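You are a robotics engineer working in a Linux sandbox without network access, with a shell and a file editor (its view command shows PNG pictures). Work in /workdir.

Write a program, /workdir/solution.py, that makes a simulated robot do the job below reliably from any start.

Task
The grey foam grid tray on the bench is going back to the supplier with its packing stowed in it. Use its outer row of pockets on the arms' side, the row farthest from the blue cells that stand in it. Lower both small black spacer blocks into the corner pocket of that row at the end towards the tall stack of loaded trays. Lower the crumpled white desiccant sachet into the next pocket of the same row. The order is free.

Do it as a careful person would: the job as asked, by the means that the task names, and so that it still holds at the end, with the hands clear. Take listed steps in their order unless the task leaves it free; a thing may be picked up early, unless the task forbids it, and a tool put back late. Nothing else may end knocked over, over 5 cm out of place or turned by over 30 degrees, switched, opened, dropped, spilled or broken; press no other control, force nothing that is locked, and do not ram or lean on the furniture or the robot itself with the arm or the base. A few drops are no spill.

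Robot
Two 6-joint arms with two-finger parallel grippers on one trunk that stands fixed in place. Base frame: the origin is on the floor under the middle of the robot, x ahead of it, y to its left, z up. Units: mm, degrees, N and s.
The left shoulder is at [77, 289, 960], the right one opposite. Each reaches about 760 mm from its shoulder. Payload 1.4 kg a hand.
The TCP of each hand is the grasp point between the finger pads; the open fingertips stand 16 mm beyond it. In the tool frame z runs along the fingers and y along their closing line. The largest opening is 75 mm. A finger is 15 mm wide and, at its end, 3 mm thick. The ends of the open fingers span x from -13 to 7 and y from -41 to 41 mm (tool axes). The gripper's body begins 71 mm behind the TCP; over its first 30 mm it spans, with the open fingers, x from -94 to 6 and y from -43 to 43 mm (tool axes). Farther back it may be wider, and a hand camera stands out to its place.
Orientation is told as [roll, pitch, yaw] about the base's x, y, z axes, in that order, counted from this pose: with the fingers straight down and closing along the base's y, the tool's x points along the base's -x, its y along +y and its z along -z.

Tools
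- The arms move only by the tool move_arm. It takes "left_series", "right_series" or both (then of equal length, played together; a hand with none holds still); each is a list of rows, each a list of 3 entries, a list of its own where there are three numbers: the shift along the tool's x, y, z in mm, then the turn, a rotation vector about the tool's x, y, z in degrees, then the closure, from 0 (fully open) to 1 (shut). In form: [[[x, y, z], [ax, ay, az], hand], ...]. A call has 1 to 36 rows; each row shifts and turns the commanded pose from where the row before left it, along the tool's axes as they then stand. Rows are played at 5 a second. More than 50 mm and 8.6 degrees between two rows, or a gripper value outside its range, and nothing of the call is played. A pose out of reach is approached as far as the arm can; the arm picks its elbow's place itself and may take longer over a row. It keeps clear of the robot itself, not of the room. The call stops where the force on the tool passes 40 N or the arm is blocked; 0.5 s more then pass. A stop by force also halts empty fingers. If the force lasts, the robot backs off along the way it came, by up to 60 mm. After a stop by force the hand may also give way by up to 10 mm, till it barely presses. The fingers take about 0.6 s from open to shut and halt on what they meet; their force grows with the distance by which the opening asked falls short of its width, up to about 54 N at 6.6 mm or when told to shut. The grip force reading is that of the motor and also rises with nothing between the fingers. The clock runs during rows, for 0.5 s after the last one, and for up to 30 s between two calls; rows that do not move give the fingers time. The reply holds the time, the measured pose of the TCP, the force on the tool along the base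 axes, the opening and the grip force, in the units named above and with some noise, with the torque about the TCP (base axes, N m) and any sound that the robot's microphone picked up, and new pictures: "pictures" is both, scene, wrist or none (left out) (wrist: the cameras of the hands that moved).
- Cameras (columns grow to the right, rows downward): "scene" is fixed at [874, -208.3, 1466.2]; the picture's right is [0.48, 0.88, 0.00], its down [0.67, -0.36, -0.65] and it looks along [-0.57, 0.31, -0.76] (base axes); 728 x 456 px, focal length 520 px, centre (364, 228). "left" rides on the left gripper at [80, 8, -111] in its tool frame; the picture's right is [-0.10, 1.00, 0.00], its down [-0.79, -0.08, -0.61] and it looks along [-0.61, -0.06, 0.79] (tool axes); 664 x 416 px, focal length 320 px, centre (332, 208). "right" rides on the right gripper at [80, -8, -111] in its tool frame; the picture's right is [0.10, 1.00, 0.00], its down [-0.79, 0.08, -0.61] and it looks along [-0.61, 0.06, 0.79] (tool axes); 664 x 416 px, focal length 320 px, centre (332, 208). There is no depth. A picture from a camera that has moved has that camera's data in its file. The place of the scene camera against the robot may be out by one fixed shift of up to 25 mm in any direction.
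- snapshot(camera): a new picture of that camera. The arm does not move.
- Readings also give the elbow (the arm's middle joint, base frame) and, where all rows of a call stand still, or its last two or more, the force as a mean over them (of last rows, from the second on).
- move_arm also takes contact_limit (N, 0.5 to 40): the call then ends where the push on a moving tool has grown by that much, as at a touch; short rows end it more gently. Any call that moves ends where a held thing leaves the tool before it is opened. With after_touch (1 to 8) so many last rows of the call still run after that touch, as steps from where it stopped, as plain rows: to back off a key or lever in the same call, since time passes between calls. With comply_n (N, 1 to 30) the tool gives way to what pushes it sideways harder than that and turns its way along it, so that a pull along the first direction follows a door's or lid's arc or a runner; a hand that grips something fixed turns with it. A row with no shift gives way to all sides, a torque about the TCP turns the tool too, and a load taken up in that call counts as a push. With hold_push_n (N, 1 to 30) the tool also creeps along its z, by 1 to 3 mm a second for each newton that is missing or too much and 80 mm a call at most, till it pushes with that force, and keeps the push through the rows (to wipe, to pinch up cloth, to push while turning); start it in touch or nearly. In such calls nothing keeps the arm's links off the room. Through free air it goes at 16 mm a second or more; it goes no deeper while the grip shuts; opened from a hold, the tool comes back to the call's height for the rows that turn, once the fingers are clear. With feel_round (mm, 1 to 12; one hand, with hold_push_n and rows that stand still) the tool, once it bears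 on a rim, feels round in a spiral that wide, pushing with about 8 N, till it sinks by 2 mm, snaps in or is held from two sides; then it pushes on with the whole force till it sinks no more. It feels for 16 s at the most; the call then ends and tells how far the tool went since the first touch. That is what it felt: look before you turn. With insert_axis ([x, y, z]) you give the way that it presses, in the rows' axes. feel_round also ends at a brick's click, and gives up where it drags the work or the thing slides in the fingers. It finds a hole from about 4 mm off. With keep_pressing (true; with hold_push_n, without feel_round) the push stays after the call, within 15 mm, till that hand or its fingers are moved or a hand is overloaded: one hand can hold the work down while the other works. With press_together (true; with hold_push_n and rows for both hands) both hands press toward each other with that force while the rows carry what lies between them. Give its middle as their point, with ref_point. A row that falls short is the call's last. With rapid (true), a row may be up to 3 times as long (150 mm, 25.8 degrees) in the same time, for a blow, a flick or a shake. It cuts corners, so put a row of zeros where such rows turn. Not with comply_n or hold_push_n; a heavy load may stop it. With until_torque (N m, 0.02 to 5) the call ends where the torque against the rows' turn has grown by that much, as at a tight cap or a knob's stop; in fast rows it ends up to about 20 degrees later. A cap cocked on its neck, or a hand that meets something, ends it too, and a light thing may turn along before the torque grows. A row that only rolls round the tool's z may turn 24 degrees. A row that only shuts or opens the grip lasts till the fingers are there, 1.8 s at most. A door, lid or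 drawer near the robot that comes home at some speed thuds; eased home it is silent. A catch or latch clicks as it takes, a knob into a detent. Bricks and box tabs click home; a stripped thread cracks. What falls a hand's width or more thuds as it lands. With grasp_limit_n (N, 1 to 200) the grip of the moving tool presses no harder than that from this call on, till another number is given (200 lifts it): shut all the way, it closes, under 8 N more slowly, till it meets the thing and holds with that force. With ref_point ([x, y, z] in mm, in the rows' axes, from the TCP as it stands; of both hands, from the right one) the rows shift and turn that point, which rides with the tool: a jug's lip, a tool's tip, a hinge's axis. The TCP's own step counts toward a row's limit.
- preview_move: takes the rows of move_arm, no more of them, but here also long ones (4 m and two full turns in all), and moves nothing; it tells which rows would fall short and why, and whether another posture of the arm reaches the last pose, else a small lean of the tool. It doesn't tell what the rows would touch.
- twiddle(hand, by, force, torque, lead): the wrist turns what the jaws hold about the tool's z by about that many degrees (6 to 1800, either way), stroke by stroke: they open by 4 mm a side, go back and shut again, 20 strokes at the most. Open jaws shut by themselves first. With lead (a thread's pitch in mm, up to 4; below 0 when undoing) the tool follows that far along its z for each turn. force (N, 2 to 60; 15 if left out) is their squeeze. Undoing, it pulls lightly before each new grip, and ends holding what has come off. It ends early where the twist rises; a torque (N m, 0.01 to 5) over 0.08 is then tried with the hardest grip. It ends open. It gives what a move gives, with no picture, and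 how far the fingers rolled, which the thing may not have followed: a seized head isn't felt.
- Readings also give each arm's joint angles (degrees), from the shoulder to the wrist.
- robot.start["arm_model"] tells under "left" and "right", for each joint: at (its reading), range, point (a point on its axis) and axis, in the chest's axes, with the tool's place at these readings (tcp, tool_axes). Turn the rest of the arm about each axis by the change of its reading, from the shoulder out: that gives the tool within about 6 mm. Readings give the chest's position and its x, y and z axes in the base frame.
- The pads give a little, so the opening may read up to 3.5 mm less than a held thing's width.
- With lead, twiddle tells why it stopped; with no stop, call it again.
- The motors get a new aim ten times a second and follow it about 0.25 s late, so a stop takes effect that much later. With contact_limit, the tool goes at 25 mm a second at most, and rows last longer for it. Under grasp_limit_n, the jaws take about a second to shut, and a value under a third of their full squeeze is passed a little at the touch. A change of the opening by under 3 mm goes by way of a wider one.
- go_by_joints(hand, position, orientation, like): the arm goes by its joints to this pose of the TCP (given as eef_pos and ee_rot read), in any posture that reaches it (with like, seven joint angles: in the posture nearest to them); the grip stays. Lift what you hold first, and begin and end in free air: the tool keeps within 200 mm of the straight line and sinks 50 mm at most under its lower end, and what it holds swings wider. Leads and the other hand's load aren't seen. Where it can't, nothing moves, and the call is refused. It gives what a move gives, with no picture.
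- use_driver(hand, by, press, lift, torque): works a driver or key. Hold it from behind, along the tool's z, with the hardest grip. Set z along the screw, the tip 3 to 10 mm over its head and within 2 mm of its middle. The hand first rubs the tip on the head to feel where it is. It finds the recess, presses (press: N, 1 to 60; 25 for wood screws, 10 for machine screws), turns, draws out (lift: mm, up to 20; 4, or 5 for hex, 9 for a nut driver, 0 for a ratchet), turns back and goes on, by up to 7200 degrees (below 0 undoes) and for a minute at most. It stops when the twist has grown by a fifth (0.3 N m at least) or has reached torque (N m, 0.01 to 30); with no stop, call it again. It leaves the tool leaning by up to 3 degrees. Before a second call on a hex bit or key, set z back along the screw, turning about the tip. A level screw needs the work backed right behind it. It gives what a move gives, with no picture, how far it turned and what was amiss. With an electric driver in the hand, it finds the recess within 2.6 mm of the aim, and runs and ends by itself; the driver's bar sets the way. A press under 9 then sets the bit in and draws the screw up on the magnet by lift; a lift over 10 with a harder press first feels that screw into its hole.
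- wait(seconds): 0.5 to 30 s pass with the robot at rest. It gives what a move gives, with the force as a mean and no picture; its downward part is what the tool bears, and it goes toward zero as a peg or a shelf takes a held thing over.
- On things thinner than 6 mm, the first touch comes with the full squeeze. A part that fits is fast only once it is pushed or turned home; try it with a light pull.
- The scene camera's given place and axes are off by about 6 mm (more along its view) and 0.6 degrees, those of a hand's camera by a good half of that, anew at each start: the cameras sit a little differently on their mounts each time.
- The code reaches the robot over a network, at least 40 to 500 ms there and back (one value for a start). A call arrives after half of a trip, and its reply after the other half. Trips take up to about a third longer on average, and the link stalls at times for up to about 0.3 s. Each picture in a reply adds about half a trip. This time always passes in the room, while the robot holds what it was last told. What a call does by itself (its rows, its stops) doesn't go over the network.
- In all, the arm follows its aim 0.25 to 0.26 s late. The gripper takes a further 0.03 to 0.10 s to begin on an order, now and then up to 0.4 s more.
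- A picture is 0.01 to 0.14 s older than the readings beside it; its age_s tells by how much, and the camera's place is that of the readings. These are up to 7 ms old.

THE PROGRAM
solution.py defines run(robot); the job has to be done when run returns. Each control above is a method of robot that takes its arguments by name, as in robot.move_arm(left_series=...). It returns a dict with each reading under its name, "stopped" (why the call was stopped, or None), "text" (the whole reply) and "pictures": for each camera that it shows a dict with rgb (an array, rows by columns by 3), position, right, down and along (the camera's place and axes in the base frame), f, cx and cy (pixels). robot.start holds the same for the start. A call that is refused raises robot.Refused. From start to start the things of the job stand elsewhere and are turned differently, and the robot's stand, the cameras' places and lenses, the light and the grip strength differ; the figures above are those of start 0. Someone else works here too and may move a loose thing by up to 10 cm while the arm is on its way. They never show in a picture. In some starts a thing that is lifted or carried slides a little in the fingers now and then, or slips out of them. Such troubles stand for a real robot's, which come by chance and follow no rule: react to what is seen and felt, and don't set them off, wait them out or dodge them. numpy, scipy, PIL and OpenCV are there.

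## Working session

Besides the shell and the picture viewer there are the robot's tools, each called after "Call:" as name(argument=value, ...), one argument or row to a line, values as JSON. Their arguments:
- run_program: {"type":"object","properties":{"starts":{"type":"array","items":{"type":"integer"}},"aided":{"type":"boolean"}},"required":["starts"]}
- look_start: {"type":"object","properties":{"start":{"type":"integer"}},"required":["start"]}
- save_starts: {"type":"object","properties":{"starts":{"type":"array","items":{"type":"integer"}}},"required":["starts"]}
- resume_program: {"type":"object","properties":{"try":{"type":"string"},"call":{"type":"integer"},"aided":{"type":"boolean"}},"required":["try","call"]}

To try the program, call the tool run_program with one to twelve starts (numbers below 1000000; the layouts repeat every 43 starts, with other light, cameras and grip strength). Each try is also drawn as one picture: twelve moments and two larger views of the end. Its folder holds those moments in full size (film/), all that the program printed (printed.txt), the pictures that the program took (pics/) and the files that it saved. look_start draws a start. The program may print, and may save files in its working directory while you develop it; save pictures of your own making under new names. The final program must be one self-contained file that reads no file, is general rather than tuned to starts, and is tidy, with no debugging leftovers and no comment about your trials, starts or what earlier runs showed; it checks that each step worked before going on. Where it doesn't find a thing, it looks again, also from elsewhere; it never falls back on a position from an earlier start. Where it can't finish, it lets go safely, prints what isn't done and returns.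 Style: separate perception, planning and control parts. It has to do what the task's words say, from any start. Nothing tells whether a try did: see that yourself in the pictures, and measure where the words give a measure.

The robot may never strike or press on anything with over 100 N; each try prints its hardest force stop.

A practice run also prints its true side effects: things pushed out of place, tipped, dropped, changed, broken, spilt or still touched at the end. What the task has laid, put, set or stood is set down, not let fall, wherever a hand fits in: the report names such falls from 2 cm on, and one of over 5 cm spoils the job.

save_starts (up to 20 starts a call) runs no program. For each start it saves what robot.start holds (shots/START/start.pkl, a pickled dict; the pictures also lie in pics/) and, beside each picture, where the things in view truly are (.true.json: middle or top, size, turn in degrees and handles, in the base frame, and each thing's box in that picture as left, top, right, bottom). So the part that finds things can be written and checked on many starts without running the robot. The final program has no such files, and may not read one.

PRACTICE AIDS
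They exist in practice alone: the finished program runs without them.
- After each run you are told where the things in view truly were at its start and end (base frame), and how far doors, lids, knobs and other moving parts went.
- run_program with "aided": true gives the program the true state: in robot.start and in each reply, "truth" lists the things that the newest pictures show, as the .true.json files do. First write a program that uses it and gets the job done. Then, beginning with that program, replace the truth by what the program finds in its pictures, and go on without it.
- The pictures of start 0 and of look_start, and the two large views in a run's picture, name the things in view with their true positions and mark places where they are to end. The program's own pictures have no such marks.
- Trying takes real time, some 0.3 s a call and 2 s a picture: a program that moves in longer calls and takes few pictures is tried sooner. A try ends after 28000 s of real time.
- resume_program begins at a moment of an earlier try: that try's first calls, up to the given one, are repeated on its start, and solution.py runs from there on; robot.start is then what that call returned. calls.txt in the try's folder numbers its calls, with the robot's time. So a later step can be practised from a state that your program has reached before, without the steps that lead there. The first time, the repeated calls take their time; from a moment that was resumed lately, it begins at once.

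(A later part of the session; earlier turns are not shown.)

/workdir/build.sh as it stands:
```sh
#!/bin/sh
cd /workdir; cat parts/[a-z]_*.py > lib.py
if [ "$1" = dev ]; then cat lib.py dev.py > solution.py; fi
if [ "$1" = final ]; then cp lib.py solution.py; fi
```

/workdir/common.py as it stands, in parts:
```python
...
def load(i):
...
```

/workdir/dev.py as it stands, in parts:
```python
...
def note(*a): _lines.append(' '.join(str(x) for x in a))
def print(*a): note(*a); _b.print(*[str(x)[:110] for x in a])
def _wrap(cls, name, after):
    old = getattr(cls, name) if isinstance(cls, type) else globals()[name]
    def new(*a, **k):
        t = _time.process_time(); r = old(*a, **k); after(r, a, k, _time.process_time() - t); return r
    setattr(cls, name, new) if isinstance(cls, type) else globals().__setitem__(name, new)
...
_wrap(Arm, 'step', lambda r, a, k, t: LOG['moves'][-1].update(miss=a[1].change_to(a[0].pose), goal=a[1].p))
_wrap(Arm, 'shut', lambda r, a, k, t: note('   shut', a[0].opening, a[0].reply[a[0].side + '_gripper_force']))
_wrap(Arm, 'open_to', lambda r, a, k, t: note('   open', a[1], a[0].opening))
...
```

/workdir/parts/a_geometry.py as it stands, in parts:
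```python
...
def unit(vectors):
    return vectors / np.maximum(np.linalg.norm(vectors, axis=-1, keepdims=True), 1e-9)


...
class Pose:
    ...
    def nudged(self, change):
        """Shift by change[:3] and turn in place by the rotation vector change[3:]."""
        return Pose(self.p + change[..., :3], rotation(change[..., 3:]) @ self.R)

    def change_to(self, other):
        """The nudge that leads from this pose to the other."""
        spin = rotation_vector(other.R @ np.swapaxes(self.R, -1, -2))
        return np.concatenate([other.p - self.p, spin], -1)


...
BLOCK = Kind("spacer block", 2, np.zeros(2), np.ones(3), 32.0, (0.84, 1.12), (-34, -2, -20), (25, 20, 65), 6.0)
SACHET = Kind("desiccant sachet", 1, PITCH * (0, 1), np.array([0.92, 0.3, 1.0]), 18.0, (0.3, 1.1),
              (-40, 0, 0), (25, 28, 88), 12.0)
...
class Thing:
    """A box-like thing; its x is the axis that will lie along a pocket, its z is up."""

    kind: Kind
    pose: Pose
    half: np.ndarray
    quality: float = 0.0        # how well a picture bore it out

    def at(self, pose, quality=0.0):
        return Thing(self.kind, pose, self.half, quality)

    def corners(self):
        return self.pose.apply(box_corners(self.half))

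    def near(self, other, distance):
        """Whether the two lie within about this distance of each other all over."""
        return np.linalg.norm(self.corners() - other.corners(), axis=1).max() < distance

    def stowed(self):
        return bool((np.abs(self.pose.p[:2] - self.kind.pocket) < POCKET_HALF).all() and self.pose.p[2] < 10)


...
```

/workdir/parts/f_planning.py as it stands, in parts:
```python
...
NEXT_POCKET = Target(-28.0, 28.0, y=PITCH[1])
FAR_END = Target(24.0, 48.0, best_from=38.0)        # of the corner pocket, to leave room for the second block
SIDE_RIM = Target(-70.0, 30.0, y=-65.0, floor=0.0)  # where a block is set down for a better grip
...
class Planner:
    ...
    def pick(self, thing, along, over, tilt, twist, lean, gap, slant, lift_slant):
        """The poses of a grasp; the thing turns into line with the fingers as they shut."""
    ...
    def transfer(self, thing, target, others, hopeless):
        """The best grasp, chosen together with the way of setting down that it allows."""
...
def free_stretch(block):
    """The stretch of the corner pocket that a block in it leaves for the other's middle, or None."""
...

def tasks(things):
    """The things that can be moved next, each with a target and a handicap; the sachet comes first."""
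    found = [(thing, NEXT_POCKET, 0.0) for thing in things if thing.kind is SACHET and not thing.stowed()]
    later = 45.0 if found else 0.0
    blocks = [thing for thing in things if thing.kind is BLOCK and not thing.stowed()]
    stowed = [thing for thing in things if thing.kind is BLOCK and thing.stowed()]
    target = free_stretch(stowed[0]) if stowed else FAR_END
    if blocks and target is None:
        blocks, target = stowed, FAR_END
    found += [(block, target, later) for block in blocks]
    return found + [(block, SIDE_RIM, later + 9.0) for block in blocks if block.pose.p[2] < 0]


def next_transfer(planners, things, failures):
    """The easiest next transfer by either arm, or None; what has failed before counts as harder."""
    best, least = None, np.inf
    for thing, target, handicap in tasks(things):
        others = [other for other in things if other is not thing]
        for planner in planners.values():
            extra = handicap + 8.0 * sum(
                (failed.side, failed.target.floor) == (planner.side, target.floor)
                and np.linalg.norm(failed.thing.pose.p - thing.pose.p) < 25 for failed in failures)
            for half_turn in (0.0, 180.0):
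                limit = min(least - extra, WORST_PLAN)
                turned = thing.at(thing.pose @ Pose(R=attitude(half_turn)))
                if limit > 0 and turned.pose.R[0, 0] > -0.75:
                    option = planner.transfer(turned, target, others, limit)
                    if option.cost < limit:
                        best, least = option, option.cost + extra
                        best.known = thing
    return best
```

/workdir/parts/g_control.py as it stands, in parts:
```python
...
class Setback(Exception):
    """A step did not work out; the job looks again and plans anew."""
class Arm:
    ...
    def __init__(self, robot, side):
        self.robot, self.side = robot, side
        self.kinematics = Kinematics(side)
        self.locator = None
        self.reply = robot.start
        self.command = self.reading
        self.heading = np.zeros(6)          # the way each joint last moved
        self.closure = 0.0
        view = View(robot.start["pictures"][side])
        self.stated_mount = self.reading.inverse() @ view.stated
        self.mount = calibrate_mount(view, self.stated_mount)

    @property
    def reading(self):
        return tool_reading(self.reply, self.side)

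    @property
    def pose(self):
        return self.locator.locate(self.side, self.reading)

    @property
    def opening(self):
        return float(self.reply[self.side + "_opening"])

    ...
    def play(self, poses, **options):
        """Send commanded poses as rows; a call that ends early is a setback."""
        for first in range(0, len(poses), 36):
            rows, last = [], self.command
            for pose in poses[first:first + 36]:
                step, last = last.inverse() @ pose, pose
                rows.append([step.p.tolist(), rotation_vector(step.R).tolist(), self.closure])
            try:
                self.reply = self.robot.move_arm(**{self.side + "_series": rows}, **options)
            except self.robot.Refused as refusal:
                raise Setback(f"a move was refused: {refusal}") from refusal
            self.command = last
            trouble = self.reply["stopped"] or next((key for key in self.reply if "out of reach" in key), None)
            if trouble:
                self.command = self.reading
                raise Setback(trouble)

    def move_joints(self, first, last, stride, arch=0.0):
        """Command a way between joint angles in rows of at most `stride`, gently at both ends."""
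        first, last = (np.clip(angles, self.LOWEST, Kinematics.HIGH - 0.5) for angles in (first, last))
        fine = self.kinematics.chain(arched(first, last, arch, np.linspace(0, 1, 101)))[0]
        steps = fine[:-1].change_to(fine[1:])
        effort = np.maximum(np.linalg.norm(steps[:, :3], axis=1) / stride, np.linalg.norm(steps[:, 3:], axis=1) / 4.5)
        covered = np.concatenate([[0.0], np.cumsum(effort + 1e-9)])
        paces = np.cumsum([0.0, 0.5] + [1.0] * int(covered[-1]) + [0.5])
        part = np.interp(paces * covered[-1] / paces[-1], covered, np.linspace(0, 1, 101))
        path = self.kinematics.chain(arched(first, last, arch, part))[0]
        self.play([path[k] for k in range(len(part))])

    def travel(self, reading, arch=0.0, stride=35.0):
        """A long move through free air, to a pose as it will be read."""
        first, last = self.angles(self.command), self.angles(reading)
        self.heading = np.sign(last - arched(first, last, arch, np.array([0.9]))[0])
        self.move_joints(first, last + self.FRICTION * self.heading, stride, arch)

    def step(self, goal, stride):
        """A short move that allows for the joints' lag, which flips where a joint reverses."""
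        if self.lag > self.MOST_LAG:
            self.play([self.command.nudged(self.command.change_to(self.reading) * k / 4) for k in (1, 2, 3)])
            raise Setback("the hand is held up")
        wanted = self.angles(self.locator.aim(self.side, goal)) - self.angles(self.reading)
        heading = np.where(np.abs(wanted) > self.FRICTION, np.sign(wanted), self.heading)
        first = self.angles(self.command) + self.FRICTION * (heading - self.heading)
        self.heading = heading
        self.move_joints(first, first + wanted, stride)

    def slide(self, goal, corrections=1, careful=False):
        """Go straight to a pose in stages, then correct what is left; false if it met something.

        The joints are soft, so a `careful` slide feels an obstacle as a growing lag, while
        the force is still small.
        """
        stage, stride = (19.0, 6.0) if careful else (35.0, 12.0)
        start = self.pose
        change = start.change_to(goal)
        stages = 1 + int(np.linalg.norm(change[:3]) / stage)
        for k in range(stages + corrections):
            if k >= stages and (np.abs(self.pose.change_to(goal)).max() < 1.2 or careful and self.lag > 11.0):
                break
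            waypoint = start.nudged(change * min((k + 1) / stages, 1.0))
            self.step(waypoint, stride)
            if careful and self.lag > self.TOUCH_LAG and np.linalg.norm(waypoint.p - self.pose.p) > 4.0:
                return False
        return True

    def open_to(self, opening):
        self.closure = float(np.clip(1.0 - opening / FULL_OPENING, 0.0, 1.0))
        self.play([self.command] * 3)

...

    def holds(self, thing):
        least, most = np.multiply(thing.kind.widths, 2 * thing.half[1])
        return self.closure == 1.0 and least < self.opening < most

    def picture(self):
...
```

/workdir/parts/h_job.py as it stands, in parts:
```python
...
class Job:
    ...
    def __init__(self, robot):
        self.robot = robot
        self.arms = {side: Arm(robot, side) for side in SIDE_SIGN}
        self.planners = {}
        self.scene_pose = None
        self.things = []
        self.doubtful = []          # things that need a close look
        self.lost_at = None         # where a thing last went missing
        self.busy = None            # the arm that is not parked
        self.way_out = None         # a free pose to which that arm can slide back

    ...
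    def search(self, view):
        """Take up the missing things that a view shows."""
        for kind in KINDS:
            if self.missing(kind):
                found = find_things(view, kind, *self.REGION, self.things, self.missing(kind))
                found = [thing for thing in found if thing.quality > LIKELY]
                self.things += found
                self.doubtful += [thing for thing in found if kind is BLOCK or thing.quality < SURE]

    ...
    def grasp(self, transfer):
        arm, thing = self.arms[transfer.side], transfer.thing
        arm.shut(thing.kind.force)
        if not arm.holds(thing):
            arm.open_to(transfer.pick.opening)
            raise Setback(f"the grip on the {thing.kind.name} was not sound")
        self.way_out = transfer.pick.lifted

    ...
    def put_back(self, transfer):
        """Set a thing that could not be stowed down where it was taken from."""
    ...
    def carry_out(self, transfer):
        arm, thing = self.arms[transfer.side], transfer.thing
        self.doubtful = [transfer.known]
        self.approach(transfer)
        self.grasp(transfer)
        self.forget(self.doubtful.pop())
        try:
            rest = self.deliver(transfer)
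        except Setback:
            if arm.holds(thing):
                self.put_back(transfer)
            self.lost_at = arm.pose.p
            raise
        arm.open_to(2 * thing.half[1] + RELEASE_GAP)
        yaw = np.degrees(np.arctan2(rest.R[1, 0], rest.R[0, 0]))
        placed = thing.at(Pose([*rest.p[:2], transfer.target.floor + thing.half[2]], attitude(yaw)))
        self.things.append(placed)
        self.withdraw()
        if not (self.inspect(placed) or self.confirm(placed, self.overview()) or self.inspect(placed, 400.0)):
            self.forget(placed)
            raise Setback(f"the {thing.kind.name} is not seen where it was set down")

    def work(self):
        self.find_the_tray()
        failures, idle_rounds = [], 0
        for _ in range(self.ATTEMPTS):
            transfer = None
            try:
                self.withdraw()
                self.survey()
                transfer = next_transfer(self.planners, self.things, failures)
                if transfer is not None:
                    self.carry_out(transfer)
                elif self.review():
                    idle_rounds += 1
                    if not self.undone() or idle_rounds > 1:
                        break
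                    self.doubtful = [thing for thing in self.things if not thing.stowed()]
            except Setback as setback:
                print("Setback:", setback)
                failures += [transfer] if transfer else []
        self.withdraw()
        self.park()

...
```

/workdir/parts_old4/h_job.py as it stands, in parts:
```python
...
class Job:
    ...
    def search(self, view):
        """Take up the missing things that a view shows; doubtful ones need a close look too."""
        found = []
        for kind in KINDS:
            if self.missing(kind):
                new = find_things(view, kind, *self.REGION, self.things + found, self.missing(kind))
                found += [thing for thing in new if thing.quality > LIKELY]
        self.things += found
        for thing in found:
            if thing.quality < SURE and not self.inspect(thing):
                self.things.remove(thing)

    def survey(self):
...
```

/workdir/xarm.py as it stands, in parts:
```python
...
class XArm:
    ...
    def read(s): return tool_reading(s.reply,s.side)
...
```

```bash
cd /workdir; python - <<'E'
s=open('parts/g_control.py').read()
s=s.replace('''        self.closure = 0.0
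        view''','''        self.closure = 0.0
        self.astray = False                 # the robot's commanded pose may differ from `command`
        view''')
a=s.index('            self.command = last\n'); b=s.index('    def move_joints')
s=s[:a]+'''            self.command = last
            self.astray |= any("out of reach" in key for key in self.reply)
            if self.reply["stopped"]:
                self.command = self.reading
                raise Setback(self.reply["stopped"])

    def take_stock(self):
        """In free air, make the pose that is read the commanded one."""
        self.play([self.command])
        told = {name: self.reply[f"{self.side}_{key}"]
                for name, key in (("position", "eef_pos"), ("orientation", "ee_rot"), ("like", "joint angles"))}
        self.command, self.astray = self.reading, False
        try:
            self.reply = self.robot.go_by_joints(hand=self.side, **told)
        except self.robot.Refused as refusal:
            raise Setback(f"a move was refused: {refusal}") from refusal

'''+s[b:]
s=s.replace('''        """A long move through free air, to a pose as it will be read."""
''','''        """A long move through free air, to a pose as it will be read."""
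        if self.astray:
            self.take_stock()
''')
s=s.replace('''        if self.lag > self.MOST_LAG:
            self.play([self.command.nudged(self.command.change_to(self.reading) * k / 4) for k in (1, 2, 3)])
''','''        if self.lag() > self.MOST_LAG and not self.astray:
            self.play([self.command.nudged(self.command.change_to(self.reading) * k / 4) for k in (1, 2, 3)])
            self.astray = True
''')
s=s.replace('''    @property
    def lag(self):
        return float(np.linalg.norm(self.command.p - self.reading.p))
''','''    def lag(self, heading=np.zeros(3)):
        """How far the hand is from its command, other than by being ahead of it."""
        behind = self.command.p - self.reading.p
        return float(np.linalg.norm(behind - min(behind @ heading, 0.0) * heading))
''')
s=s.replace('''        stages = 1 + int(np.linalg.norm(change[:3]) / stage)
''','''        stages, heading = 1 + int(np.linalg.norm(change[:3]) / stage), unit(change[:3])
''')
s=s.replace("careful and self.lag > 11.0","careful and self.lag(heading) > 11")
s=s.replace("careful and self.lag > self.TOUCH_LAG","careful and self.lag(heading) > self.TOUCH_LAG")
s=s.replace('''    def holds(self, thing):
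        least, most = np.multiply(thing.kind.widths, 2 * thing.half[1])
        return self.closure == 1.0 and least < self.opening < most
''','''    def holds(self):
        return self.closure == 1.0 and self.opening > 5.0
''')
open('parts/g_control.py','w').write(s)

s=open('parts/h_job.py').read()
s=s.replace('''        if not arm.holds(thing):
            arm.open_to(transfer.pick.opening)''','''        least, most = np.multiply(thing.kind.widths, 2 * thing.half[1])
        if not least < arm.opening < most:
            arm.open_to(transfer.pick.opening)''')
s=s.replace("arm.holds(thing)","arm.holds()")
s=s.replace('''                self.put_back(transfer)
            self.lost_at = arm.pose.p
''','''                self.put_back(transfer)
            self.lost_at, self.slipped = arm.pose.p, thing.kind
''')
s=s.replace('''        self.busy = None            # the arm that''','''        self.slipped = None         # the kind of a thing that has left the fingers and not been found yet
        self.busy = None            # the arm that''')
s=s.replace('''                self.things += found
''','''                for thing in found:
                    thing.fallen = kind is self.slipped
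                self.things += found
''')
s=s.replace('''        self.lost_at = None

    def review''','''        self.lost_at = self.slipped = None

    def review''')
s=s.replace('''                print("Setback:", setback)
''','''                print("Setback:", setback)
                for arm in self.arms.values():          # a stop resets the command of the parked arm too
                    arm.astray |= arm is not self.busy
''')
s=s.replace('''                    self.carry_out(transfer)
                elif self.review():''','''                    self.carry_out(transfer)
                elif any(thing.fallen for thing in self.things):
                    for thing in self.things:
                        thing.fallen = False
                elif self.review():''')
open('parts/h_job.py','w').write(s)

s=open('parts/a_geometry.py').read()
s=s.replace('''    quality: float = 0.0        # how well a picture bore it out
''','''    quality: float = 0.0        # how well a picture bore it out
    fallen: bool = False        # it slipped out of the fingers, and has yet to be set down properly
''')
open('parts/a_geometry.py','w').write(s)

s=open('parts/f_planning.py').read()
a=s.index('def tasks('); b=s.index('def next_transfer')
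s=s[:a]+'''def tasks(things):
    """The things that can be moved next, each with a target and a handicap; the sachet comes first."""
    loose = [thing for thing in things if thing.fallen or not thing.stowed()]
    found = [(thing, NEXT_POCKET, 0.0) for thing in loose if thing.kind is SACHET]
    later = 45.0 if found else 0.0
    blocks = [thing for thing in loose if thing.kind is BLOCK]
    blocks = [block for block in blocks if block.stowed()] or blocks
    stowed = [thing for thing in things if thing.kind is BLOCK and thing not in loose]
    target = free_stretch(stowed[0]) if stowed else FAR_END
    if blocks and target is None:
        blocks, target = stowed, FAR_END
    found += [(block, target, later) for block in blocks]
    return found + [(block, SIDE_RIM, later + 9.0) for block in blocks if block.pose.p[2] < 0]


'''+s[b:]
open('parts/f_planning.py','w').write(s)
s=open('dev.py').read()
s=s.replace("_wrap(Arm, 'shut'","_wrap(Arm, 'take_stock', lambda r, a, k, t: note('   STOCK', a[0].side))\n_wrap(Arm, 'shut'")
open('dev.py','w').write(s)
E
./build.sh dev; python -c "import solution"
```

```text
(no output)
```

Call:
run_program(
  starts=[11,20,8,9,10,12,14,15,17,18,19,21],
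  aided=true,
)

```text
start 11: the program ran to its end; ended at 301 s after 154 calls; force stops 0; side effects: none; picture: runs/016_start11/film.png
truly, at the start (base frame, mm): spacer block middle [438.0, -73.0, 713.0], turned 111.0 degrees; front row eighth pocket top [606.0, 63.0, 744.0], turned -90.0 degrees; spacer block middle [647.0, -80.0, 713.0], turned 83.0 degrees; desiccant sachet middle [765.0, -3.0, 827.0], turned -90.0 degrees; front row seventh pocket top [606.0, 188.0, 744.0], turned -90.0 degrees
truly, at the end (base frame, mm): spacer block middle [650.0, 62.0, 757.0], turned 93.0 degrees; front row eighth pocket top [606.0, 63.0, 744.0], turned -90.0 degrees; spacer block middle [568.0, 65.0, 757.0], turned 91.0 degrees; desiccant sachet middle [603.0, 192.0, 792.0], turned -92.0 degrees; front row seventh pocket top [606.0, 188.0, 744.0], turned -90.0 degrees
Setback: the fingers did not get round the desiccant sachet
All stowed.
cpu 14 looks 23

start 20: the program ran to its end; ended at 233 s after 122 calls; force stops 0; side effects: none; picture: runs/016_start20/film.png
truly, at the start (base frame, mm): spacer block middle [525.0, -168.0, 713.0], turned 101.0 degrees; front row eighth pocket top [564.0, -37.0, 744.0], turned -90.0 degrees; spacer block middle [690.0, -169.0, 713.0], turned 63.0 degrees; desiccant sachet middle [723.0, -103.0, 827.0], turned -90.0 degrees; front row seventh pocket top [564.0, 88.0, 744.0], turned -90.0 degrees
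truly, at the end (base frame, mm): spacer block middle [610.0, -33.0, 757.0], turned 91.0 degrees; front row eighth pocket top [564.0, -36.0, 744.0], turned -90.0 degrees; spacer block middle [531.0, -37.0, 757.0], turned 86.0 degrees; desiccant sachet middle [559.0, 93.0, 792.0], turned -92.0 degrees
All stowed.
cpu 12 looks 19

start 8: the program ran to its end; ended at 221 s after 133 calls; force stops 0; side effects: none; picture: runs/016_start8/film.png
truly, at the start (base frame, mm): spacer block middle [409.0, -6.0, 713.0], turned 81.0 degrees; front row eighth pocket top [483.0, 217.0, 744.0], turned -90.0 degrees; spacer block middle [606.0, 12.0, 713.0], turned 98.0 degrees; desiccant sachet middle [642.0, 151.0, 827.0], turned -90.0 degrees; front row seventh pocket top [483.0, 342.0, 744.0], turned -90.0 degrees
truly, at the end (base frame, mm): spacer block middle [529.0, 217.0, 757.0], turned 90.0 degrees; front row eighth pocket top [483.0, 217.0, 744.0], turned -90.0 degrees; spacer block middle [445.0, 217.0, 757.0], turned 92.0 degrees; desiccant sachet middle [479.0, 345.0, 792.0], turned -87.0 degrees; front row seventh pocket top [483.0, 342.0, 744.0], turned -90.0 degrees
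All stowed.
cpu 15 looks 24

start 9: the program ran to its end; ended at 286 s after 153 calls; force stops 0; side effects: none; picture: runs/016_start9/film.png
truly, at the start (base frame, mm): spacer block middle [480.0, -133.0, 713.0], turned -126.0 degrees; front row eighth pocket top [584.0, 13.0, 744.0], turned -90.0 degrees; spacer block middle [560.0, -127.0, 713.0], turned 165.0 degrees; desiccant sachet middle [743.0, -53.0, 827.0], turned -90.0 degrees; front row seventh pocket top [584.0, 138.0, 744.0], turned -90.0 degrees
truly, at the end (base frame, mm): spacer block middle [546.0, 12.0, 757.0], turned -90.0 degrees; front row eighth pocket top [584.0, 13.0, 744.0], turned -90.0 degrees; spacer block middle [624.0, 19.0, 757.0], turned 91.0 degrees; desiccant sachet middle [585.0, 133.0, 792.0], turned -89.0 degrees; front row seventh pocket top [584.0, 138.0, 744.0], turned -90.0 degrees
Setback: the spacer block is not where it was
All stowed.
cpu 17 looks 27

start 10: the program ran to its end; ended at 234 s after 131 calls; force stops 0; side effects: none; picture: runs/016_start10/film.png
truly, at the start (base frame, mm): spacer block middle [437.0, -77.0, 713.0], turned 46.0 degrees; front row eighth pocket top [483.0, 64.0, 744.0], turned -90.0 degrees; spacer block middle [546.0, -123.0, 713.0], turned 168.0 degrees; desiccant sachet middle [642.0, -2.0, 827.0], turned -90.0 degrees; front row seventh pocket top [483.0, 189.0, 744.0], turned -90.0 degrees
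truly, at the end (base frame, mm): spacer block middle [443.0, 69.0, 757.0], turned 89.0 degrees; front row eighth pocket top [483.0, 64.0, 744.0], turned -90.0 degrees; spacer block middle [524.0, 70.0, 757.0], turned 86.0 degrees; desiccant sachet middle [471.0, 194.0, 792.0], turned -88.0 degrees; front row seventh pocket top [483.0, 189.0, 744.0], turned -90.0 degrees
All stowed.
cpu 13 looks 19

start 12: the program ran to its end; ended at 286 s after 172 calls; force stops 0; side effects: none; picture: runs/016_start12/film.png
truly, at the start (base frame, mm): spacer block middle [407.0, -67.0, 713.0], turned -25.0 degrees; front row eighth pocket top [483.0, 159.0, 744.0], turned -90.0 degrees; spacer block middle [544.0, -29.0, 713.0], turned -173.0 degrees; desiccant sachet middle [642.0, 92.0, 827.0], turned -90.0 degrees; front row seventh pocket top [483.0, 283.0, 744.0], turned -90.0 degrees
truly, at the end (base frame, mm): spacer block middle [525.0, 161.0, 757.0], turned 90.0 degrees; front row eighth pocket top [483.0, 159.0, 744.0], turned -90.0 degrees; spacer block middle [444.0, 159.0, 757.0], turned -90.0 degrees; desiccant sachet middle [487.0, 284.0, 792.0], turned -87.0 degrees; front row seventh pocket top [483.0, 283.0, 744.0], turned -90.0 degrees
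Setback: the fingers did not get round the spacer block
All stowed.
cpu 16 looks 25

start 14: the program ran to its end; ended at 343 s after 195 calls; force stops 0; side effects: spacer on the floor; spacer was dropped, not set down; spacer block was let fall 71 cm into its place; picture: runs/016_start14/film.png
truly, at the start (base frame, mm): spacer block middle [483.0, -91.0, 713.0], turned -94.0 degrees; front row eighth pocket top [483.0, 136.0, 744.0], turned -90.0 degrees; spacer block middle [502.0, 6.0, 713.0], turned -71.0 degrees; desiccant sachet middle [642.0, 69.0, 827.0], turned -90.0 degrees; front row seventh pocket top [483.0, 260.0, 744.0], turned -90.0 degrees
truly, at the end (base frame, mm): front row eighth pocket top [483.0, 136.0, 744.0], turned -90.0 degrees; spacer block middle [529.0, 136.0, 757.0], turned -90.0 degrees; desiccant sachet middle [494.0, 263.0, 792.0], turned -84.0 degrees
Setback: stopped in row 5 (left hand): the held thing left the tool; the commanded pose is now the measured one
Setback: stopped in row 1 (left hand): the held thing left the tool; the commanded pose is now the measured one
Not stowed: 1 of 2 spacer block
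cpu 57 looks 54

start 15: the program ran to its end; ended at 276 s after 155 calls; force stops 0; side effects: none; picture: runs/016_start15/film.png
truly, at the start (base frame, mm): spacer block middle [417.0, -76.0, 713.0], turned 122.0 degrees; front row eighth pocket top [483.0, 135.0, 744.0], turned -90.0 degrees; spacer block middle [590.0, -3.0, 713.0], turned -84.0 degrees; desiccant sachet middle [642.0, 69.0, 827.0], turned -90.0 degrees; front row seventh pocket top [483.0, 260.0, 744.0], turned -90.0 degrees
truly, at the end (base frame, mm): spacer block middle [524.0, 136.0, 757.0], turned 93.0 degrees; front row eighth pocket top [483.0, 135.0, 744.0], turned -90.0 degrees; spacer block middle [441.0, 137.0, 757.0], turned -89.0 degrees; desiccant sachet middle [493.0, 263.0, 792.0], turned -89.0 degrees; front row seventh pocket top [483.0, 260.0, 744.0], turned -90.0 degrees
Setback: stopped in row 5 (left hand): the held thing left the tool; the commanded pose is now the measured one
All stowed.
cpu 15 looks 24

start 17: the program ran to its end; ended at 400 s after 217 calls; force stops 0; side effects: none; picture: runs/016_start17/film.png
truly, at the start (base frame, mm): spacer block middle [372.0, -131.0, 713.0], turned -116.0 degrees; front row eighth pocket top [433.0, 121.0, 744.0], turned -90.0 degrees; spacer block middle [474.0, -155.0, 713.0], turned -119.0 degrees; desiccant sachet middle [592.0, 55.0, 827.0], turned -90.0 degrees; front row seventh pocket top [433.0, 246.0, 744.0], turned -90.0 degrees
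truly, at the end (base frame, mm): spacer block middle [480.0, 122.0, 757.0], turned -90.0 degrees; front row eighth pocket top [433.0, 121.0, 744.0], turned -90.0 degrees; spacer block middle [390.0, 123.0, 757.0], turned -91.0 degrees; desiccant sachet middle [437.0, 250.0, 792.0], turned -90.0 degrees; front row seventh pocket top [433.0, 246.0, 744.0], turned -90.0 degrees
Setback: the fingers did not get round the desiccant sachet
Setback: the desiccant sachet does not go into its pocket
All stowed.
cpu 19 looks 35

start 18: the program ran to its end; ended at 249 s after 124 calls; force stops 0; side effects: none; picture: runs/016_start18/film.png
truly, at the start (base frame, mm): spacer block middle [423.0, -82.0, 713.0], turned -164.0 degrees; front row eighth pocket top [483.0, 123.0, 744.0], turned -90.0 degrees; spacer block middle [499.0, -84.0, 713.0], turned -8.0 degrees; desiccant sachet middle [642.0, 56.0, 827.0], turned -90.0 degrees; front row seventh pocket top [483.0, 247.0, 744.0], turned -90.0 degrees
truly, at the end (base frame, mm): spacer block middle [523.0, 122.0, 757.0], turned -90.0 degrees; front row eighth pocket top [483.0, 122.0, 744.0], turned -90.0 degrees; spacer block middle [445.0, 122.0, 757.0], turned -88.0 degrees; desiccant sachet middle [479.0, 248.0, 792.0], turned -88.0 degrees; front row seventh pocket top [483.0, 247.0, 744.0], turned -90.0 degrees
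All stowed.
cpu 13 looks 19

start 19: the program ran to its end; ended at 270 s after 154 calls; force stops 0; side effects: none; picture: runs/016_start19/film.png
truly, at the start (base frame, mm): spacer block middle [443.0, -132.0, 713.0], turned -175.0 degrees; front row eighth pocket top [483.0, 162.0, 744.0], turned -90.0 degrees; spacer block middle [584.0, -69.0, 713.0], turned 48.0 degrees; desiccant sachet middle [642.0, 96.0, 827.0], turned -90.0 degrees; front row seventh pocket top [483.0, 287.0, 744.0], turned -90.0 degrees
truly, at the end (base frame, mm): spacer block middle [448.0, 164.0, 757.0], turned -95.0 degrees; front row eighth pocket top [483.0, 162.0, 744.0], turned -90.0 degrees; spacer block middle [526.0, 162.0, 757.0], turned 89.0 degrees; desiccant sachet middle [480.0, 288.0, 792.0], turned -89.0 degrees; front row seventh pocket top [483.0, 287.0, 744.0], turned -90.0 degrees
Setback: the spacer block is not where it was
All stowed.
cpu 19 looks 28

start 21: the program ran to its end; ended at 376 s after 193 calls; force stops 0; side effects: none; picture: runs/016_start21/film.png
truly, at the start (base frame, mm): spacer block middle [333.0, -103.0, 713.0], turned -106.0 degrees; front row eighth pocket top [433.0, 125.0, 744.0], turned -90.0 degrees; spacer block middle [411.0, -103.0, 713.0], turned -12.0 degrees; desiccant sachet middle [592.0, 58.0, 827.0], turned -90.0 degrees; front row seventh pocket top [433.0, 249.0, 744.0], turned -90.0 degrees
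truly, at the end (base frame, mm): spacer block middle [480.0, 130.0, 757.0], turned -92.0 degrees; front row eighth pocket top [433.0, 125.0, 744.0], turned -90.0 degrees; spacer block middle [392.0, 127.0, 757.0], turned -91.0 degrees; desiccant sachet middle [428.0, 248.0, 792.0], turned -82.0 degrees; front row seventh pocket top [433.0, 249.0, 744.0], turned -90.0 degrees
Setback: stopped in row 5 (left hand): the held thing left the tool; the commanded pose is now the measured one
Setback: stopped in row 5 (left hand): the held thing left the tool; the commanded pose is now the measured one
All stowed.
cpu 21 looks 31
```

```bash
cd /workdir; cat > sb.py <<'E'
import sys,re
before=int(sys.argv[1]); after=int(sys.argv[2])
for d in sys.argv[3:]:
    L=[l.rstrip() for l in open(f'runs/{d}/log.txt') if not re.match(r'\s+(look|fix|close spacer)',l)]
    print('=====',d); last=-1
    for i,l in enumerate(L):
        if l.startswith('Setback') and 'not where' not in l:
            pl=[x for x in L[:i] if x.startswith('PLAN')][-1]; print(re.sub(r' +',' ',pl)[:200])
            for k in range(max(i-before,last+1),min(i+after+1,len(L))): print(re.sub(r' +',' ',L[k])[:170]); last=k
            print('--')
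E
python sb.py 4 0 016_start11 016_start12; python sb.py 5 4 016_start14 016_start15 016_start21; python sb.py 16 1 016_start17
```

```text
===== 016_start11
PLAN ('right', 'desicc [159. -66.5 28.5] yaw 0 up 1.0 half [25. 47.5] q 0.00', 27.7, -54.0) [-24. 9. 87. 9. -19. 11. 11. 2. -7. -1. 7. -8. 3. 5.] 0.8s
 slide r to [ 90.7 -70.6 47.2] miss [-0.4 0.3 0.4 -0.2 0.2 -0. ] lag [-0.7 2.9 6.3] F [-7.3 -3.7 3. ] op 75.0 t 41.2
 close desicc [159. -66.5 28.5] yaw 0 up 1.0 half [25. 47.5] q 0.00 moved [0. 0. 0.]
 slide r to [105.3 -69.5 43.9] miss [ 0.2 0.8 0.8 -0.1 -0.1 -0.1] lag [-0.5 3.8 7.3] F [-7.2 -3.9 2.2] op 75.0 t 43.6
 slide r MET to [134.4 -67.3 37.2] miss [-2.7 -2.2 -7.7 -0.4 0.8 0.2] lag [ -3.4 0.3 -15.4] F [ 4.2 2.8 -3.4] op 75.0 t 48.7
Setback: the fingers did not get round the desiccant sachet
--
===== 016_start12
PLAN ('right', 'spacer [ 57.5 -190.1 -83.5] yaw 97 up 1.0 half [17.5 13.5] q 0.00', 6.1, -54.0) [-18. 11. 44. -4. -2. 12. 7. -0. -41. 3. -1. -9. 6. 5.] 1.6s
 refind spacer [ 57.5 -191.7 -84.9] yaw 96 up 1.0 half [17.5 13.5] q 1.00 moved [ 0.1 -1.7 -1.4]
 slide r to [ 57.3 -236.8 -38.4] miss [-0.5 0.7 -2.4 -0.3 0.2 0.1] lag [0.4 0. 3. ] F [-4. -1. 1.7] op 59.9 t 178.1
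 slide r to [ 56.7 -225.8 -50.5] miss [-1. -0.2 -0.5 0. 0.1 0.1] lag [ 2.8 -1.1 7.4] F [-4.2 -1.2 2.7] op 59.9 t 181.4
 slide r to [ 57.1 -207.5 -74.3] miss [-4.7 -1.9 -4.4 -0.5 1.2 -0.1] lag [2.9 0.3 3.5] F [ 0.2 -0.1 -0.2] op 59.9 t 187.0
Setback: the fingers did not get round the spacer block
--
===== 016_start14
PLAN ('left', 'spacer [ -3.7 -228.9 -81.9] yaw -4 up 1.0 half [17.5 13.5] q 0.00', 2.0, -54.0) [-9. 12. 25. -1. -1. 12. -1. 8. 39. -2. 2. -6. -3. 0.] 1.4s
 slide l to [ -29. -222.9 -46. ] miss [ 0.6 0. 0. -0.1 -0. 0.2] lag [-0.9 -0.6 4.8] F [-8.5 8. 2. ] op 60.1 t 100.8
 slide l to [ -15.5 -225.1 -72.7] miss [ 0.7 -0.1 0.7 -0.1 0.4 -0.1] lag [ 1.2 -2. 6.6] F [-5.3 3.9 2.1] op 60.1 t 105.2
 shut 35.0 29.3
 STOP stopped in row 5 (left hand): the held thing left the tool; the commanded pose is now the measured one F [-0.3, 0.3, 0.9] op 2.6 at [ -25.8 -222. 25.9]
 SOUND [('heard', 'thud')]
Setback: stopped in row 5 (left hand): the held thing left the tool; the commanded pose is now the measured one
 STOP stopped in row 1 (left hand): the held thing left the tool; the commanded pose is now the measured one F [1.5, 0.2, 0.5] op 0.0 at [ -26. -221.9 26.8]
Setback: stopped in row 1 (left hand): the held thing left the tool; the commanded pose is now the measured one
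 slide l to [ -33.6 -219.1 51.7] miss [-1.3 0.8 -1.1 0.3 0.5 0.1] lag [-0.9 1.8 -9.9] F [ 2.2 -1.2 -1.4] op 0.0 t 117.8
 travel l to [-150.8 -193.7 166.3] arch (0,) miss [-2.2 1.2 -2.9] op 74.6 t 120.4
--
PLAN ('left', 'spacer [ -3.7 -228.9 -81.9] yaw -4 up 1.0 half [17.5 13.5] q 0.00', 2.0, -54.0) [-9. 12. 25. -1. -1. 12. -1. 8. 39. -2. 2. -6. -3. 0.] 1.4s
 found ['spacer [-78.5 -2.2 13.8] yaw 8 up 1.0 half [17.5 13.5] q 0.54'] 1.5s
 travel l to [-190.9 -158.1 189.5] arch (0,) miss [ 0.3 -0.6 0.4] op 74.6 t 123.7
--
===== 016_start15
PLAN ('left', 'spacer [ 103.4 -141. -83.7] yaw 5 up 1.0 half [17.5 13.5] q 0.00', 3.7, -54.0) [-11. 10. 37. -1. 2. 7. 7. 11. -43. 0. 0. -6. 1. -1.] 1.1s
 slide l to [ 67.2 -143.3 -36. ] miss [-0.4 -0. -2.3 -0.1 0.1 -0.1] lag [ 0.7 -2.9 5. ] F [-1.4 1.6 1.4] op 50.8 t 170.9
 slide l to [ 74.1 -140.5 -50.9] miss [0.4 0.9 0.1 0. 0. 0.2] lag [-1. 0.9 4.6] F [-5.7 3.2 1.1] op 50.8 t 174.3
 slide l to [ 89.3 -139. -76.7] miss [-0.2 -0.1 -0. -0. -0.1 -0.2] lag [-1.4 -0.1 5.5] F [-5.8 4.9 1.2] op 50.8 t 177.8
 shut 34.7 29.5
 STOP stopped in row 5 (left hand): the held thing left the tool; the commanded pose is now the measured one F [1.2, -0.3, 0.8] op 0.0 at [ 80.1 -136.7 -49.9]
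Setback: stopped in row 5 (left hand): the held thing left the tool; the commanded pose is now the measured one
 slide l to [ 62.5 -143.2 49.4] miss [-0. 0.7 -0.4 0.1 -0.2 0. ] lag [ -1.7 1.9 -12.3] F [-0.1 0.3 -1.2] op 0.0 t 188.6
 travel l to [ -37.2 -114. 157.2] arch (0,) miss [ 0.9 0.4 -3.7] op 75.0 t 191.5
 found ['spacer [ 93.5 -133.8 -84.4] yaw 4 up 1.0 half [17.5 13.5] q 0.97'] 1.0s
 travel l to [ -2.4 -116.8 95. ] arch (0,) miss [-1.5 0. -1.4] op 75.0 t 194.9
--
===== 016_start21
PLAN ('left', 'spacer [-103.2 -229.2 -82.6] yaw -16 up 1.0 half [17.5 13.5] q 0.00', 1.0, -54.0) [-4. 13. 13. 0. -0. 12. -1. -2. 39. -1. 0. -5. -1. 1.] 2.7s
 slide l to [-118.4 -223.7 -25.1] miss [-0.2 1.6 -4.3 0.2 0.1 -0.2] lag [-0.8 -1.2 2.9] F [-1.7 3.1 1.2] op 59.6 t 116.5
 slide l to [-114.6 -223.8 -39.2] miss [ 0.8 -1.5 1.6 -0.2 -0.1 -0.2] lag [-2.9 -0.3 5.3] F [-1.3 2.6 1.4] op 59.6 t 120.1
 slide l to [-107.6 -226. -68.3] miss [ 0.1 -0.2 -0.4 0.1 -0. -0.2] lag [-0.5 -0.4 4.3] F [-0.4 0.8 1.4] op 59.6 t 126.6
 shut 34.4 30.5
 STOP stopped in row 5 (left hand): the held thing left the tool; the commanded pose is now the measured one F [-0.1, -0.5, -1.1] op 0.0 at [-107.5 -224.6 -39.1]
Setback: stopped in row 5 (left hand): the held thing left the tool; the commanded pose is now the measured one
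 slide l to [-103.9 -226.8 55.9] miss [ 0.9 -1. 0.7 -0.1 -0.1 0.1] lag [-1.6 -0.8 -7.1] F [ 4. -6.4 -0.4] op 0.0 t 139.5
 travel l to [-186.7 -209.5 144.3] arch (0,) miss [ 1.9 -1.4 -0.5] op 74.9 t 143.4
 found ['spacer [-103.3 -221.6 -84.1] yaw -25 up 1.0 half [17.5 13.5] q 0.94'] 1.2s
 travel l to [-127.3 -218.7 61.6] arch (0,) miss [-3.6 3. 1.5] op 74.9 t 147.3
--
PLAN ('left', 'spacer [ -26. -229.8 -82.3] yaw -103 up 1.0 half [17.5 13.5] q 0.00', 2.2, -54.0) [-9. 12. 19. -0. 3. 10. -8. 2. 40. -1. 1. -7. -1. 2.] 2.2s
 slide l to [ -21.8 -198.6 -30.1] miss [ 2.1 -2.2 0.5 -0.4 -0.5 -0.1] lag [2.3 0.9 3.9] F [-1.3 1.4 -0.6] op 54.7 t 175.1
 slide l to [ -22.4 -205.8 -44.6] miss [ 1. -1.5 -2. -0.1 -0. 0.3] lag [2.6 1.9 3.3] F [-5.2 5.6 1.4] op 54.7 t 178.8
 slide l to [ -23.8 -219.3 -71.4] miss [ 0.9 -0.8 0.4 0. -0. -0. ] lag [2.8 1.8 4.5] F [-2.4 4.1 2.1] op 54.7 t 182.6
 shut 35.1 29.1
 STOP stopped in row 5 (left hand): the held thing left the tool; the commanded pose is now the measured one F [0.2, -0.7, -0.2] op 0.0 at [ -24.7 -219.7 -39.6]
Setback: stopped in row 5 (left hand): the held thing left the tool; the commanded pose is now the measured one
 slide l to [ -30.2 -213.3 53.5] miss [ 0.4 -0.7 2.7 -0.2 -0.1 0.1] lag [-1.5 1.9 -7.9] F [ 6.3 -7. -0.2] op 0.0 t 195.2
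 travel l to [-147.6 -194.5 166.6] arch (0,) miss [ 0. -0.1 -2.3] op 75.0 t 201.7
 found ['spacer [ -23.8 -227.4 -83.6] yaw -105 up 1.0 half [17.5 13.5] q 1.00'] 1.3s
 travel l to [ -87. -215.8 82.8] arch (0,) miss [-0.8 -0.4 0.3] op 75.0 t 205.8
--
===== 016_start17
PLAN ('left', 'desicc [159. -66.5 28.5] yaw 0 up 1.0 half [25. 47.5] q 0.00', 4.5, -54.0) [-5. 11. 39. -0. 0. 13. 4. 0. -3. 0. 1. -0. 2. 3.] 1.1s
 found ['desicc [170. -76. 25.] yaw 0 up 0.0 half [25. 47.5] q 0.58'] 0.0s
 found ['spacer [ 37.8 -277.6 -84.3] yaw -29 up 1.0 half [17.5 13.5] q 1.00', 'spacer [ -64.4 -253.8 -83.6] yaw -27 up 1.0 half [17.5 13.5] q 1.00'] 1.1s
 travel r to [ -70.3 -255.1 60.9] arch (0,) miss [0.2 0.1 1.6] op 75.0 t 17.9
 refind spacer [ -63.4 -253.2 -84. ] yaw -25 up 1.0 half [17.5 13.5] q 0.94 moved [ 1. 0.6 -0.3]
 travel r to [ 32. -278.5 59.1] arch (0,) miss [0.3 0.5 0.5] op 75.0 t 20.7
 refind spacer [ 38.7 -279.2 -83.8] yaw -29 up 1.0 half [17.5 13.5] q 0.80 moved [ 0.8 -1.6 0.5]
 travel r to [-162. -471.1 232.3] arch (0,) miss [-0.4 0.9 1.8] op 75.0 t 24.5
 found ['desicc [159. -66.5 28.5] yaw 0 up 1.0 half [25. 47.5] q 0.85'] 0.1s
PLAN ('left', 'desicc [159. -66.5 28.5] yaw 0 up 1.0 half [25. 47.5] q 0.00', 4.5, -54.0) [-5. 11. 39. -0. 0. 13. 4. 0. -3. 0. 1. -0. 2. 3.] 1.1s
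 travel l to [ 99.9 -68.6 197.8] arch (0,) miss [-0.3 -2.1 0.3] op 75.0 t 30.1
 slide l to [100.1 -66.5 117.5] miss [-0.7 1. 1.8 -0.1 -0.1 0.3] lag [-0.8 3.8 -4.9] F [-4.9 4.5 -2.9] op 75.0 t 37.8
 close desicc [159. -66.5 28.5] yaw 0 up 1.0 half [25. 47.5] q 0.00 moved [0. 0. 0.]
 slide l to [128.7 -66.5 76.5] miss [-0.3 0.7 0. -0.1 0. 0.2] lag [-3.8 1.3 2.4] F [-10. 5.1 -1. ] op 75.0 t 44.0
 close desicc [159. -66.5 28.5] yaw 0 up 1.0 half [25. 47.5] q 0.00 moved [0. 0. 0.]
 slide l to [137.3 -66.5 64.2] miss [-1.4 -0.2 -5.1 0.2 0.5 0.1] lag [-1.4 -2. 2. ] F [ 4.4 -2.9 1. ] op 75.0 t 48.0
 slide l to [154.4 -66.5 39.6] miss [-2.9 1.5 -8.9 0.5 0.9 -0.1] lag [-2.2 -1.7 -0.2] F [ 4.1 -2.6 1.5] op 75.0 t 54.5
Setback: the fingers did not get round the desiccant sachet
 slide l to [100.1 -66.5 117.5] miss [ 0.5 -0. -0.3 0.1 -0.1 0.2] lag [ 2.4 -1.2 -6.2] F [ 9.9 -6. 0.8] op 75.0 t 60.1
--
PLAN ('right', 'desicc [159. -66.5 28.5] yaw 0 up 1.0 half [25. 47.5] q 0.00', 5.8, -54.0) [-10. 14. 63. 0. -0. 13. -2. 0. -10. 1. 5. 6. 1. 6.] 0.6s
 slide r MET to [-24.4 123.8 11.7] miss [ 2. -4.1 62.6 -0. 0.5 -0.2] lag [ 20.9 -11.4 8.4] F [-0.3 0.4 1.2] op 29.6 t 111.9
 slide r to [-29.2 123.8 93.7] miss [ 6.8 -3.6 -18.4 0.3 0.4 -0.1] lag [ 34.5 -19.2 -46.7] F [ 0.7 3.3 -1.5] op 29.6 t 114.4
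 in hand [0. 0. 0. 0. 0. 0.] q 0.00
 place [-12.8 125.2 -1. ] [ 2.2 -6. 4.8]
 slide r to [-29.2 123.8 93.7] miss [ 6.8 -3.5 -18.3 0.3 0.4 -0.1] lag [ 42.2 -20.3 -65.3] F [ 1.8 1.5 -1.7] op 29.6 t 116.2
 slide r MET to [-24.4 123.8 11.7] miss [-0.4 0.3 25. -0.6 0.5 0. ] lag [ 39.5 -18.7 -50.6] F [0.4 1.1 0. ] op 29.6 t 120.2
 slide r to [-29.2 123.8 93.7] miss [ 2.4 -4.4 -22.5 -0.2 0.2 -0.2] lag [ 49.3 -18. -120.5] F [ 2.5 4. -1.8] op 29.6 t 124.7
 in hand [0. 0. 0. 0. 0. 0.] q 0.00
 place [-12.8 125.2 -1. ] [ 2.2 -6. 4.8]
 slide r to [-29.2 123.8 93.7] miss [ 2.3 -4.3 -22.3 -0.1 0.2 -0.1] lag [ 54. -14.9 -142.7] F [ 2.3 4.3 -2.5] op 29.6 t 126.6
 slide r MET to [-24.4 123.8 11.7] miss [-3. -3.8 59.7 -0.1 0.2 -0.1] lag [ 51.5 -20.7 -110.6] F [ 2.5 3.6 -1.7] op 29.6 t 127.7
 slide r to [-29.2 123.8 93.7] miss [ -7.1 -13.3 -26.2 -4.1 1.4 0.3] lag [ 53.7 -13.3 -115.2] F [ 0.4 -2.3 -1.8] op 29.6 t 130.7
 STOCK right
 travel r to [148.6 -64.9 86.6] arch (7,) miss [-0.1 1.5 -2.6] op 29.6 t 137.3
 slide r to [148.7 -66.5 42.3] miss [ 0.5 -0.4 -0.1 -0.2 0. 0. ] lag [-2.4 1.4 3. ] F [-5.9 -6.1 0.8] op 29.4 t 144.4
 open 75.0 75.0
Setback: the desiccant sachet does not go into its pocket
 slide r to [ 63.1 -66.5 83.4] miss [-1.6 -2. -1.8 -0.2 0.5 -0.2] lag [-0. -0.6 -6.3] F [ 1.6 2. -2.1] op 75.0 t 153.1
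--
```

```bash
cd /workdir; cat > st.py <<'E'
from lib import *
import pickle,sys
np.set_printoptions(suppress=True,precision=1,linewidth=200)
for m in pickle.load(open(f'runs/{sys.argv[1]}/log.pkl','rb'))['moves']:
    if float(sys.argv[2])<m['t']<float(sys.argv[3]):
        print(m['t'],len(m['path']),'dcmd',m['path'][-1]-m['before'][0],'dread',m['read']-m['before'][1],'read-cmd',m['read']-m['path'][-1],'miss',m.get('miss',np.zeros(6))[:3])
E
python st.py 016_start17 42 55; echo; python st.py 016_start12 179 187.5; echo; python st.py 016_start11 42 49; grep -l "held thing left" runs/*/log.txt runs/*/printed.txt | xargs grep -h -o "stopped in row . (.* hand)" | sort | uniq -c;  grep -c "held thing left" runs/*/printed.txt | grep -v ":0"
```

```text
42.2 5 dcmd [ 0.8  2.1 -1.2 -1.3 -0.3  0.5] dread [ 0.9  2.2 -1.4 -1.1 -0.4  0.6] read-cmd [-0.2 -0.8  0.8  0.2  0.2 -0. ] miss [-0.3  0.4 -0.8]
44.0 5 dcmd [ 0.5  2.5 -1.1 -1.9 -0.2  0.5] dread [ 0.6  2.3 -0.8 -2.  -0.3  0.3] read-cmd [-0.1 -1.   1.1  0.1  0.1 -0.2] miss [-0.3  0.7  0. ]
46.5 5 dcmd [ 0.6  2.2 -0.9 -1.6 -0.3  0.6] dread [ 0.5  2.7 -2.1 -0.9 -0.3  0.5] read-cmd [-0.2 -0.5 -0.   0.8  0.1 -0.3] miss [ 1.3 -1.5  0.8]
48.0 3 dcmd [ 0.1 -0.5  1.7 -0.7  0.   0.1] dread [-0.   0.   1.1 -0.6  0.1 -0.1] read-cmd [-0.2  0.  -0.6  0.9  0.1 -0.6] miss [-1.4 -0.2 -5.1]
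49.8 5 dcmd [ 0.5  2.4 -2.6 -0.9 -0.3  0.6] dread [ 0.5  1.7 -1.5 -1.5 -0.2  0.5] read-cmd [-0.2 -0.7  0.5  0.3  0.2 -0.6] miss [ 1.5 -0.5  5.7]
51.6 5 dcmd [ 0.5  3.3 -2.8 -0.  -0.4  0.6] dread [ 0.4  2.7 -1.9 -0.5 -0.3  0.5] read-cmd [-0.4 -1.3  1.3 -0.2  0.4 -0.6] miss [-1.7 -0.1  1.3]
53.0 3 dcmd [ 0.1  0.6 -0.9  0.9 -0.1  0. ] dread [ 0.2  1.3 -2.1  1.  -0.1  0.3] read-cmd [-0.3 -0.7  0.2 -0.1  0.3 -0.3] miss [ 2.  -0.7 -0.4]
54.5 3 dcmd [-0.  -0.7  1.8 -1.1  0.  -0.7] dread [-0.   0.   1.5 -0.6 -0.1 -0.2] read-cmd [-0.3  0.  -0.1  0.4  0.2  0.2] miss [-2.9  1.5 -8.9]

179.9 5 dcmd [ 1.   1.3 -0.  -2.6 -0.1  1.5] dread [ 0.8  0.8 -0.1 -2.7 -0.   1.6] read-cmd [-0.3 -0.8 -0.   0.1  0.4 -0.2] miss [ 3.3 -1.1  5.1]
181.4 4 dcmd [ 0.2  0.5  0.1  0.1 -0.1 -0. ] dread [ 0.2  0.5  0.3  0.1 -0.  -0.1] read-cmd [-0.3 -0.9  0.2  0.1  0.4 -0.3] miss [-1.  -0.2 -0.5]
183.0 5 dcmd [ 1.   2.  -1.  -1.9 -0.3  1.3] dread [ 1.1  2.1 -1.1 -1.3 -0.3  1.1] read-cmd [-0.2 -0.7  0.1  0.6  0.5 -0.5] miss [-2.5  0.4 -1.4]
184.6 5 dcmd [ 0.8  1.9 -1.2 -2.3 -0.4  1.5] dread [ 0.9  2.1 -1.2 -2.3 -0.2  1.7] read-cmd [-0.2 -0.6  0.2  0.6  0.6 -0.4] miss [-1.3  0.2 -1.8]
185.8 3 dcmd [-0.  -0.2 -0.1  0.  -0.1 -0.1] dread [-0.   0.1 -0.6 -0.3 -0.3 -0.1] read-cmd [-0.2 -0.3 -0.3  0.3  0.4 -0.4] miss [3.2 0.8 0.3]
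187.0 3 dcmd [-0.  -0.3  1.1  0.8  0.2 -0. ] dread [-0.   0.1  0.7  1.   0.   0.1] read-cmd [-0.2  0.  -0.8  0.5  0.3 -0.3] miss [-4.7 -1.9 -4.4]

43.6 5 dcmd [-0.7  4.  -7.5  3.3  0.7  0. ] dread [-0.6  4.1 -7.9  3.5  0.6 -0.1] read-cmd [ 0.4 -0.4 -0.2 -0.1 -0.5  0.1] miss [0.2 0.8 0.8]
45.4 5 dcmd [-0.7  4.5 -8.9  4.3  0.7  0. ] dread [-0.8  4.4 -9.1  4.6  0.8  0. ] read-cmd [ 0.3 -0.5 -0.4  0.2 -0.5  0.1] miss [ 1.  -0.8  1.4]
47.3 5 dcmd [ -0.5   6.1 -11.8   5.6   0.6   0. ] dread [ -0.5   6.9 -13.2   6.4   0.4   0. ] read-cmd [ 0.3  0.4 -1.9  0.9 -0.7  0.1] miss [ 0.5  0.4 -1.9]
48.7 3 dcmd [-0.1 -2.2  2.  -1.2  0.3  0. ] dread [-0.2 -1.4  3.8 -1.5  0.6  0.1] read-cmd [ 0.2  1.1 -0.2  0.6 -0.4  0.1] miss [-2.7 -2.2 -7.7]
      3 stopped in row 1 (left hand)
      2 stopped in row 3 (right hand)
     15 stopped in row 5 (left hand)
      2 stopped in row 6 (right hand)
      1 stopped in row 8 (left hand)
      3 stopped in row 9 (left hand)
runs/008_start18/printed.txt:1
runs/010_start0/printed.txt:2
runs/010_start1/printed.txt:2
runs/014_start11/printed.txt:2
runs/016_start14/printed.txt:2
runs/016_start15/printed.txt:1
runs/016_start21/printed.txt:2
```

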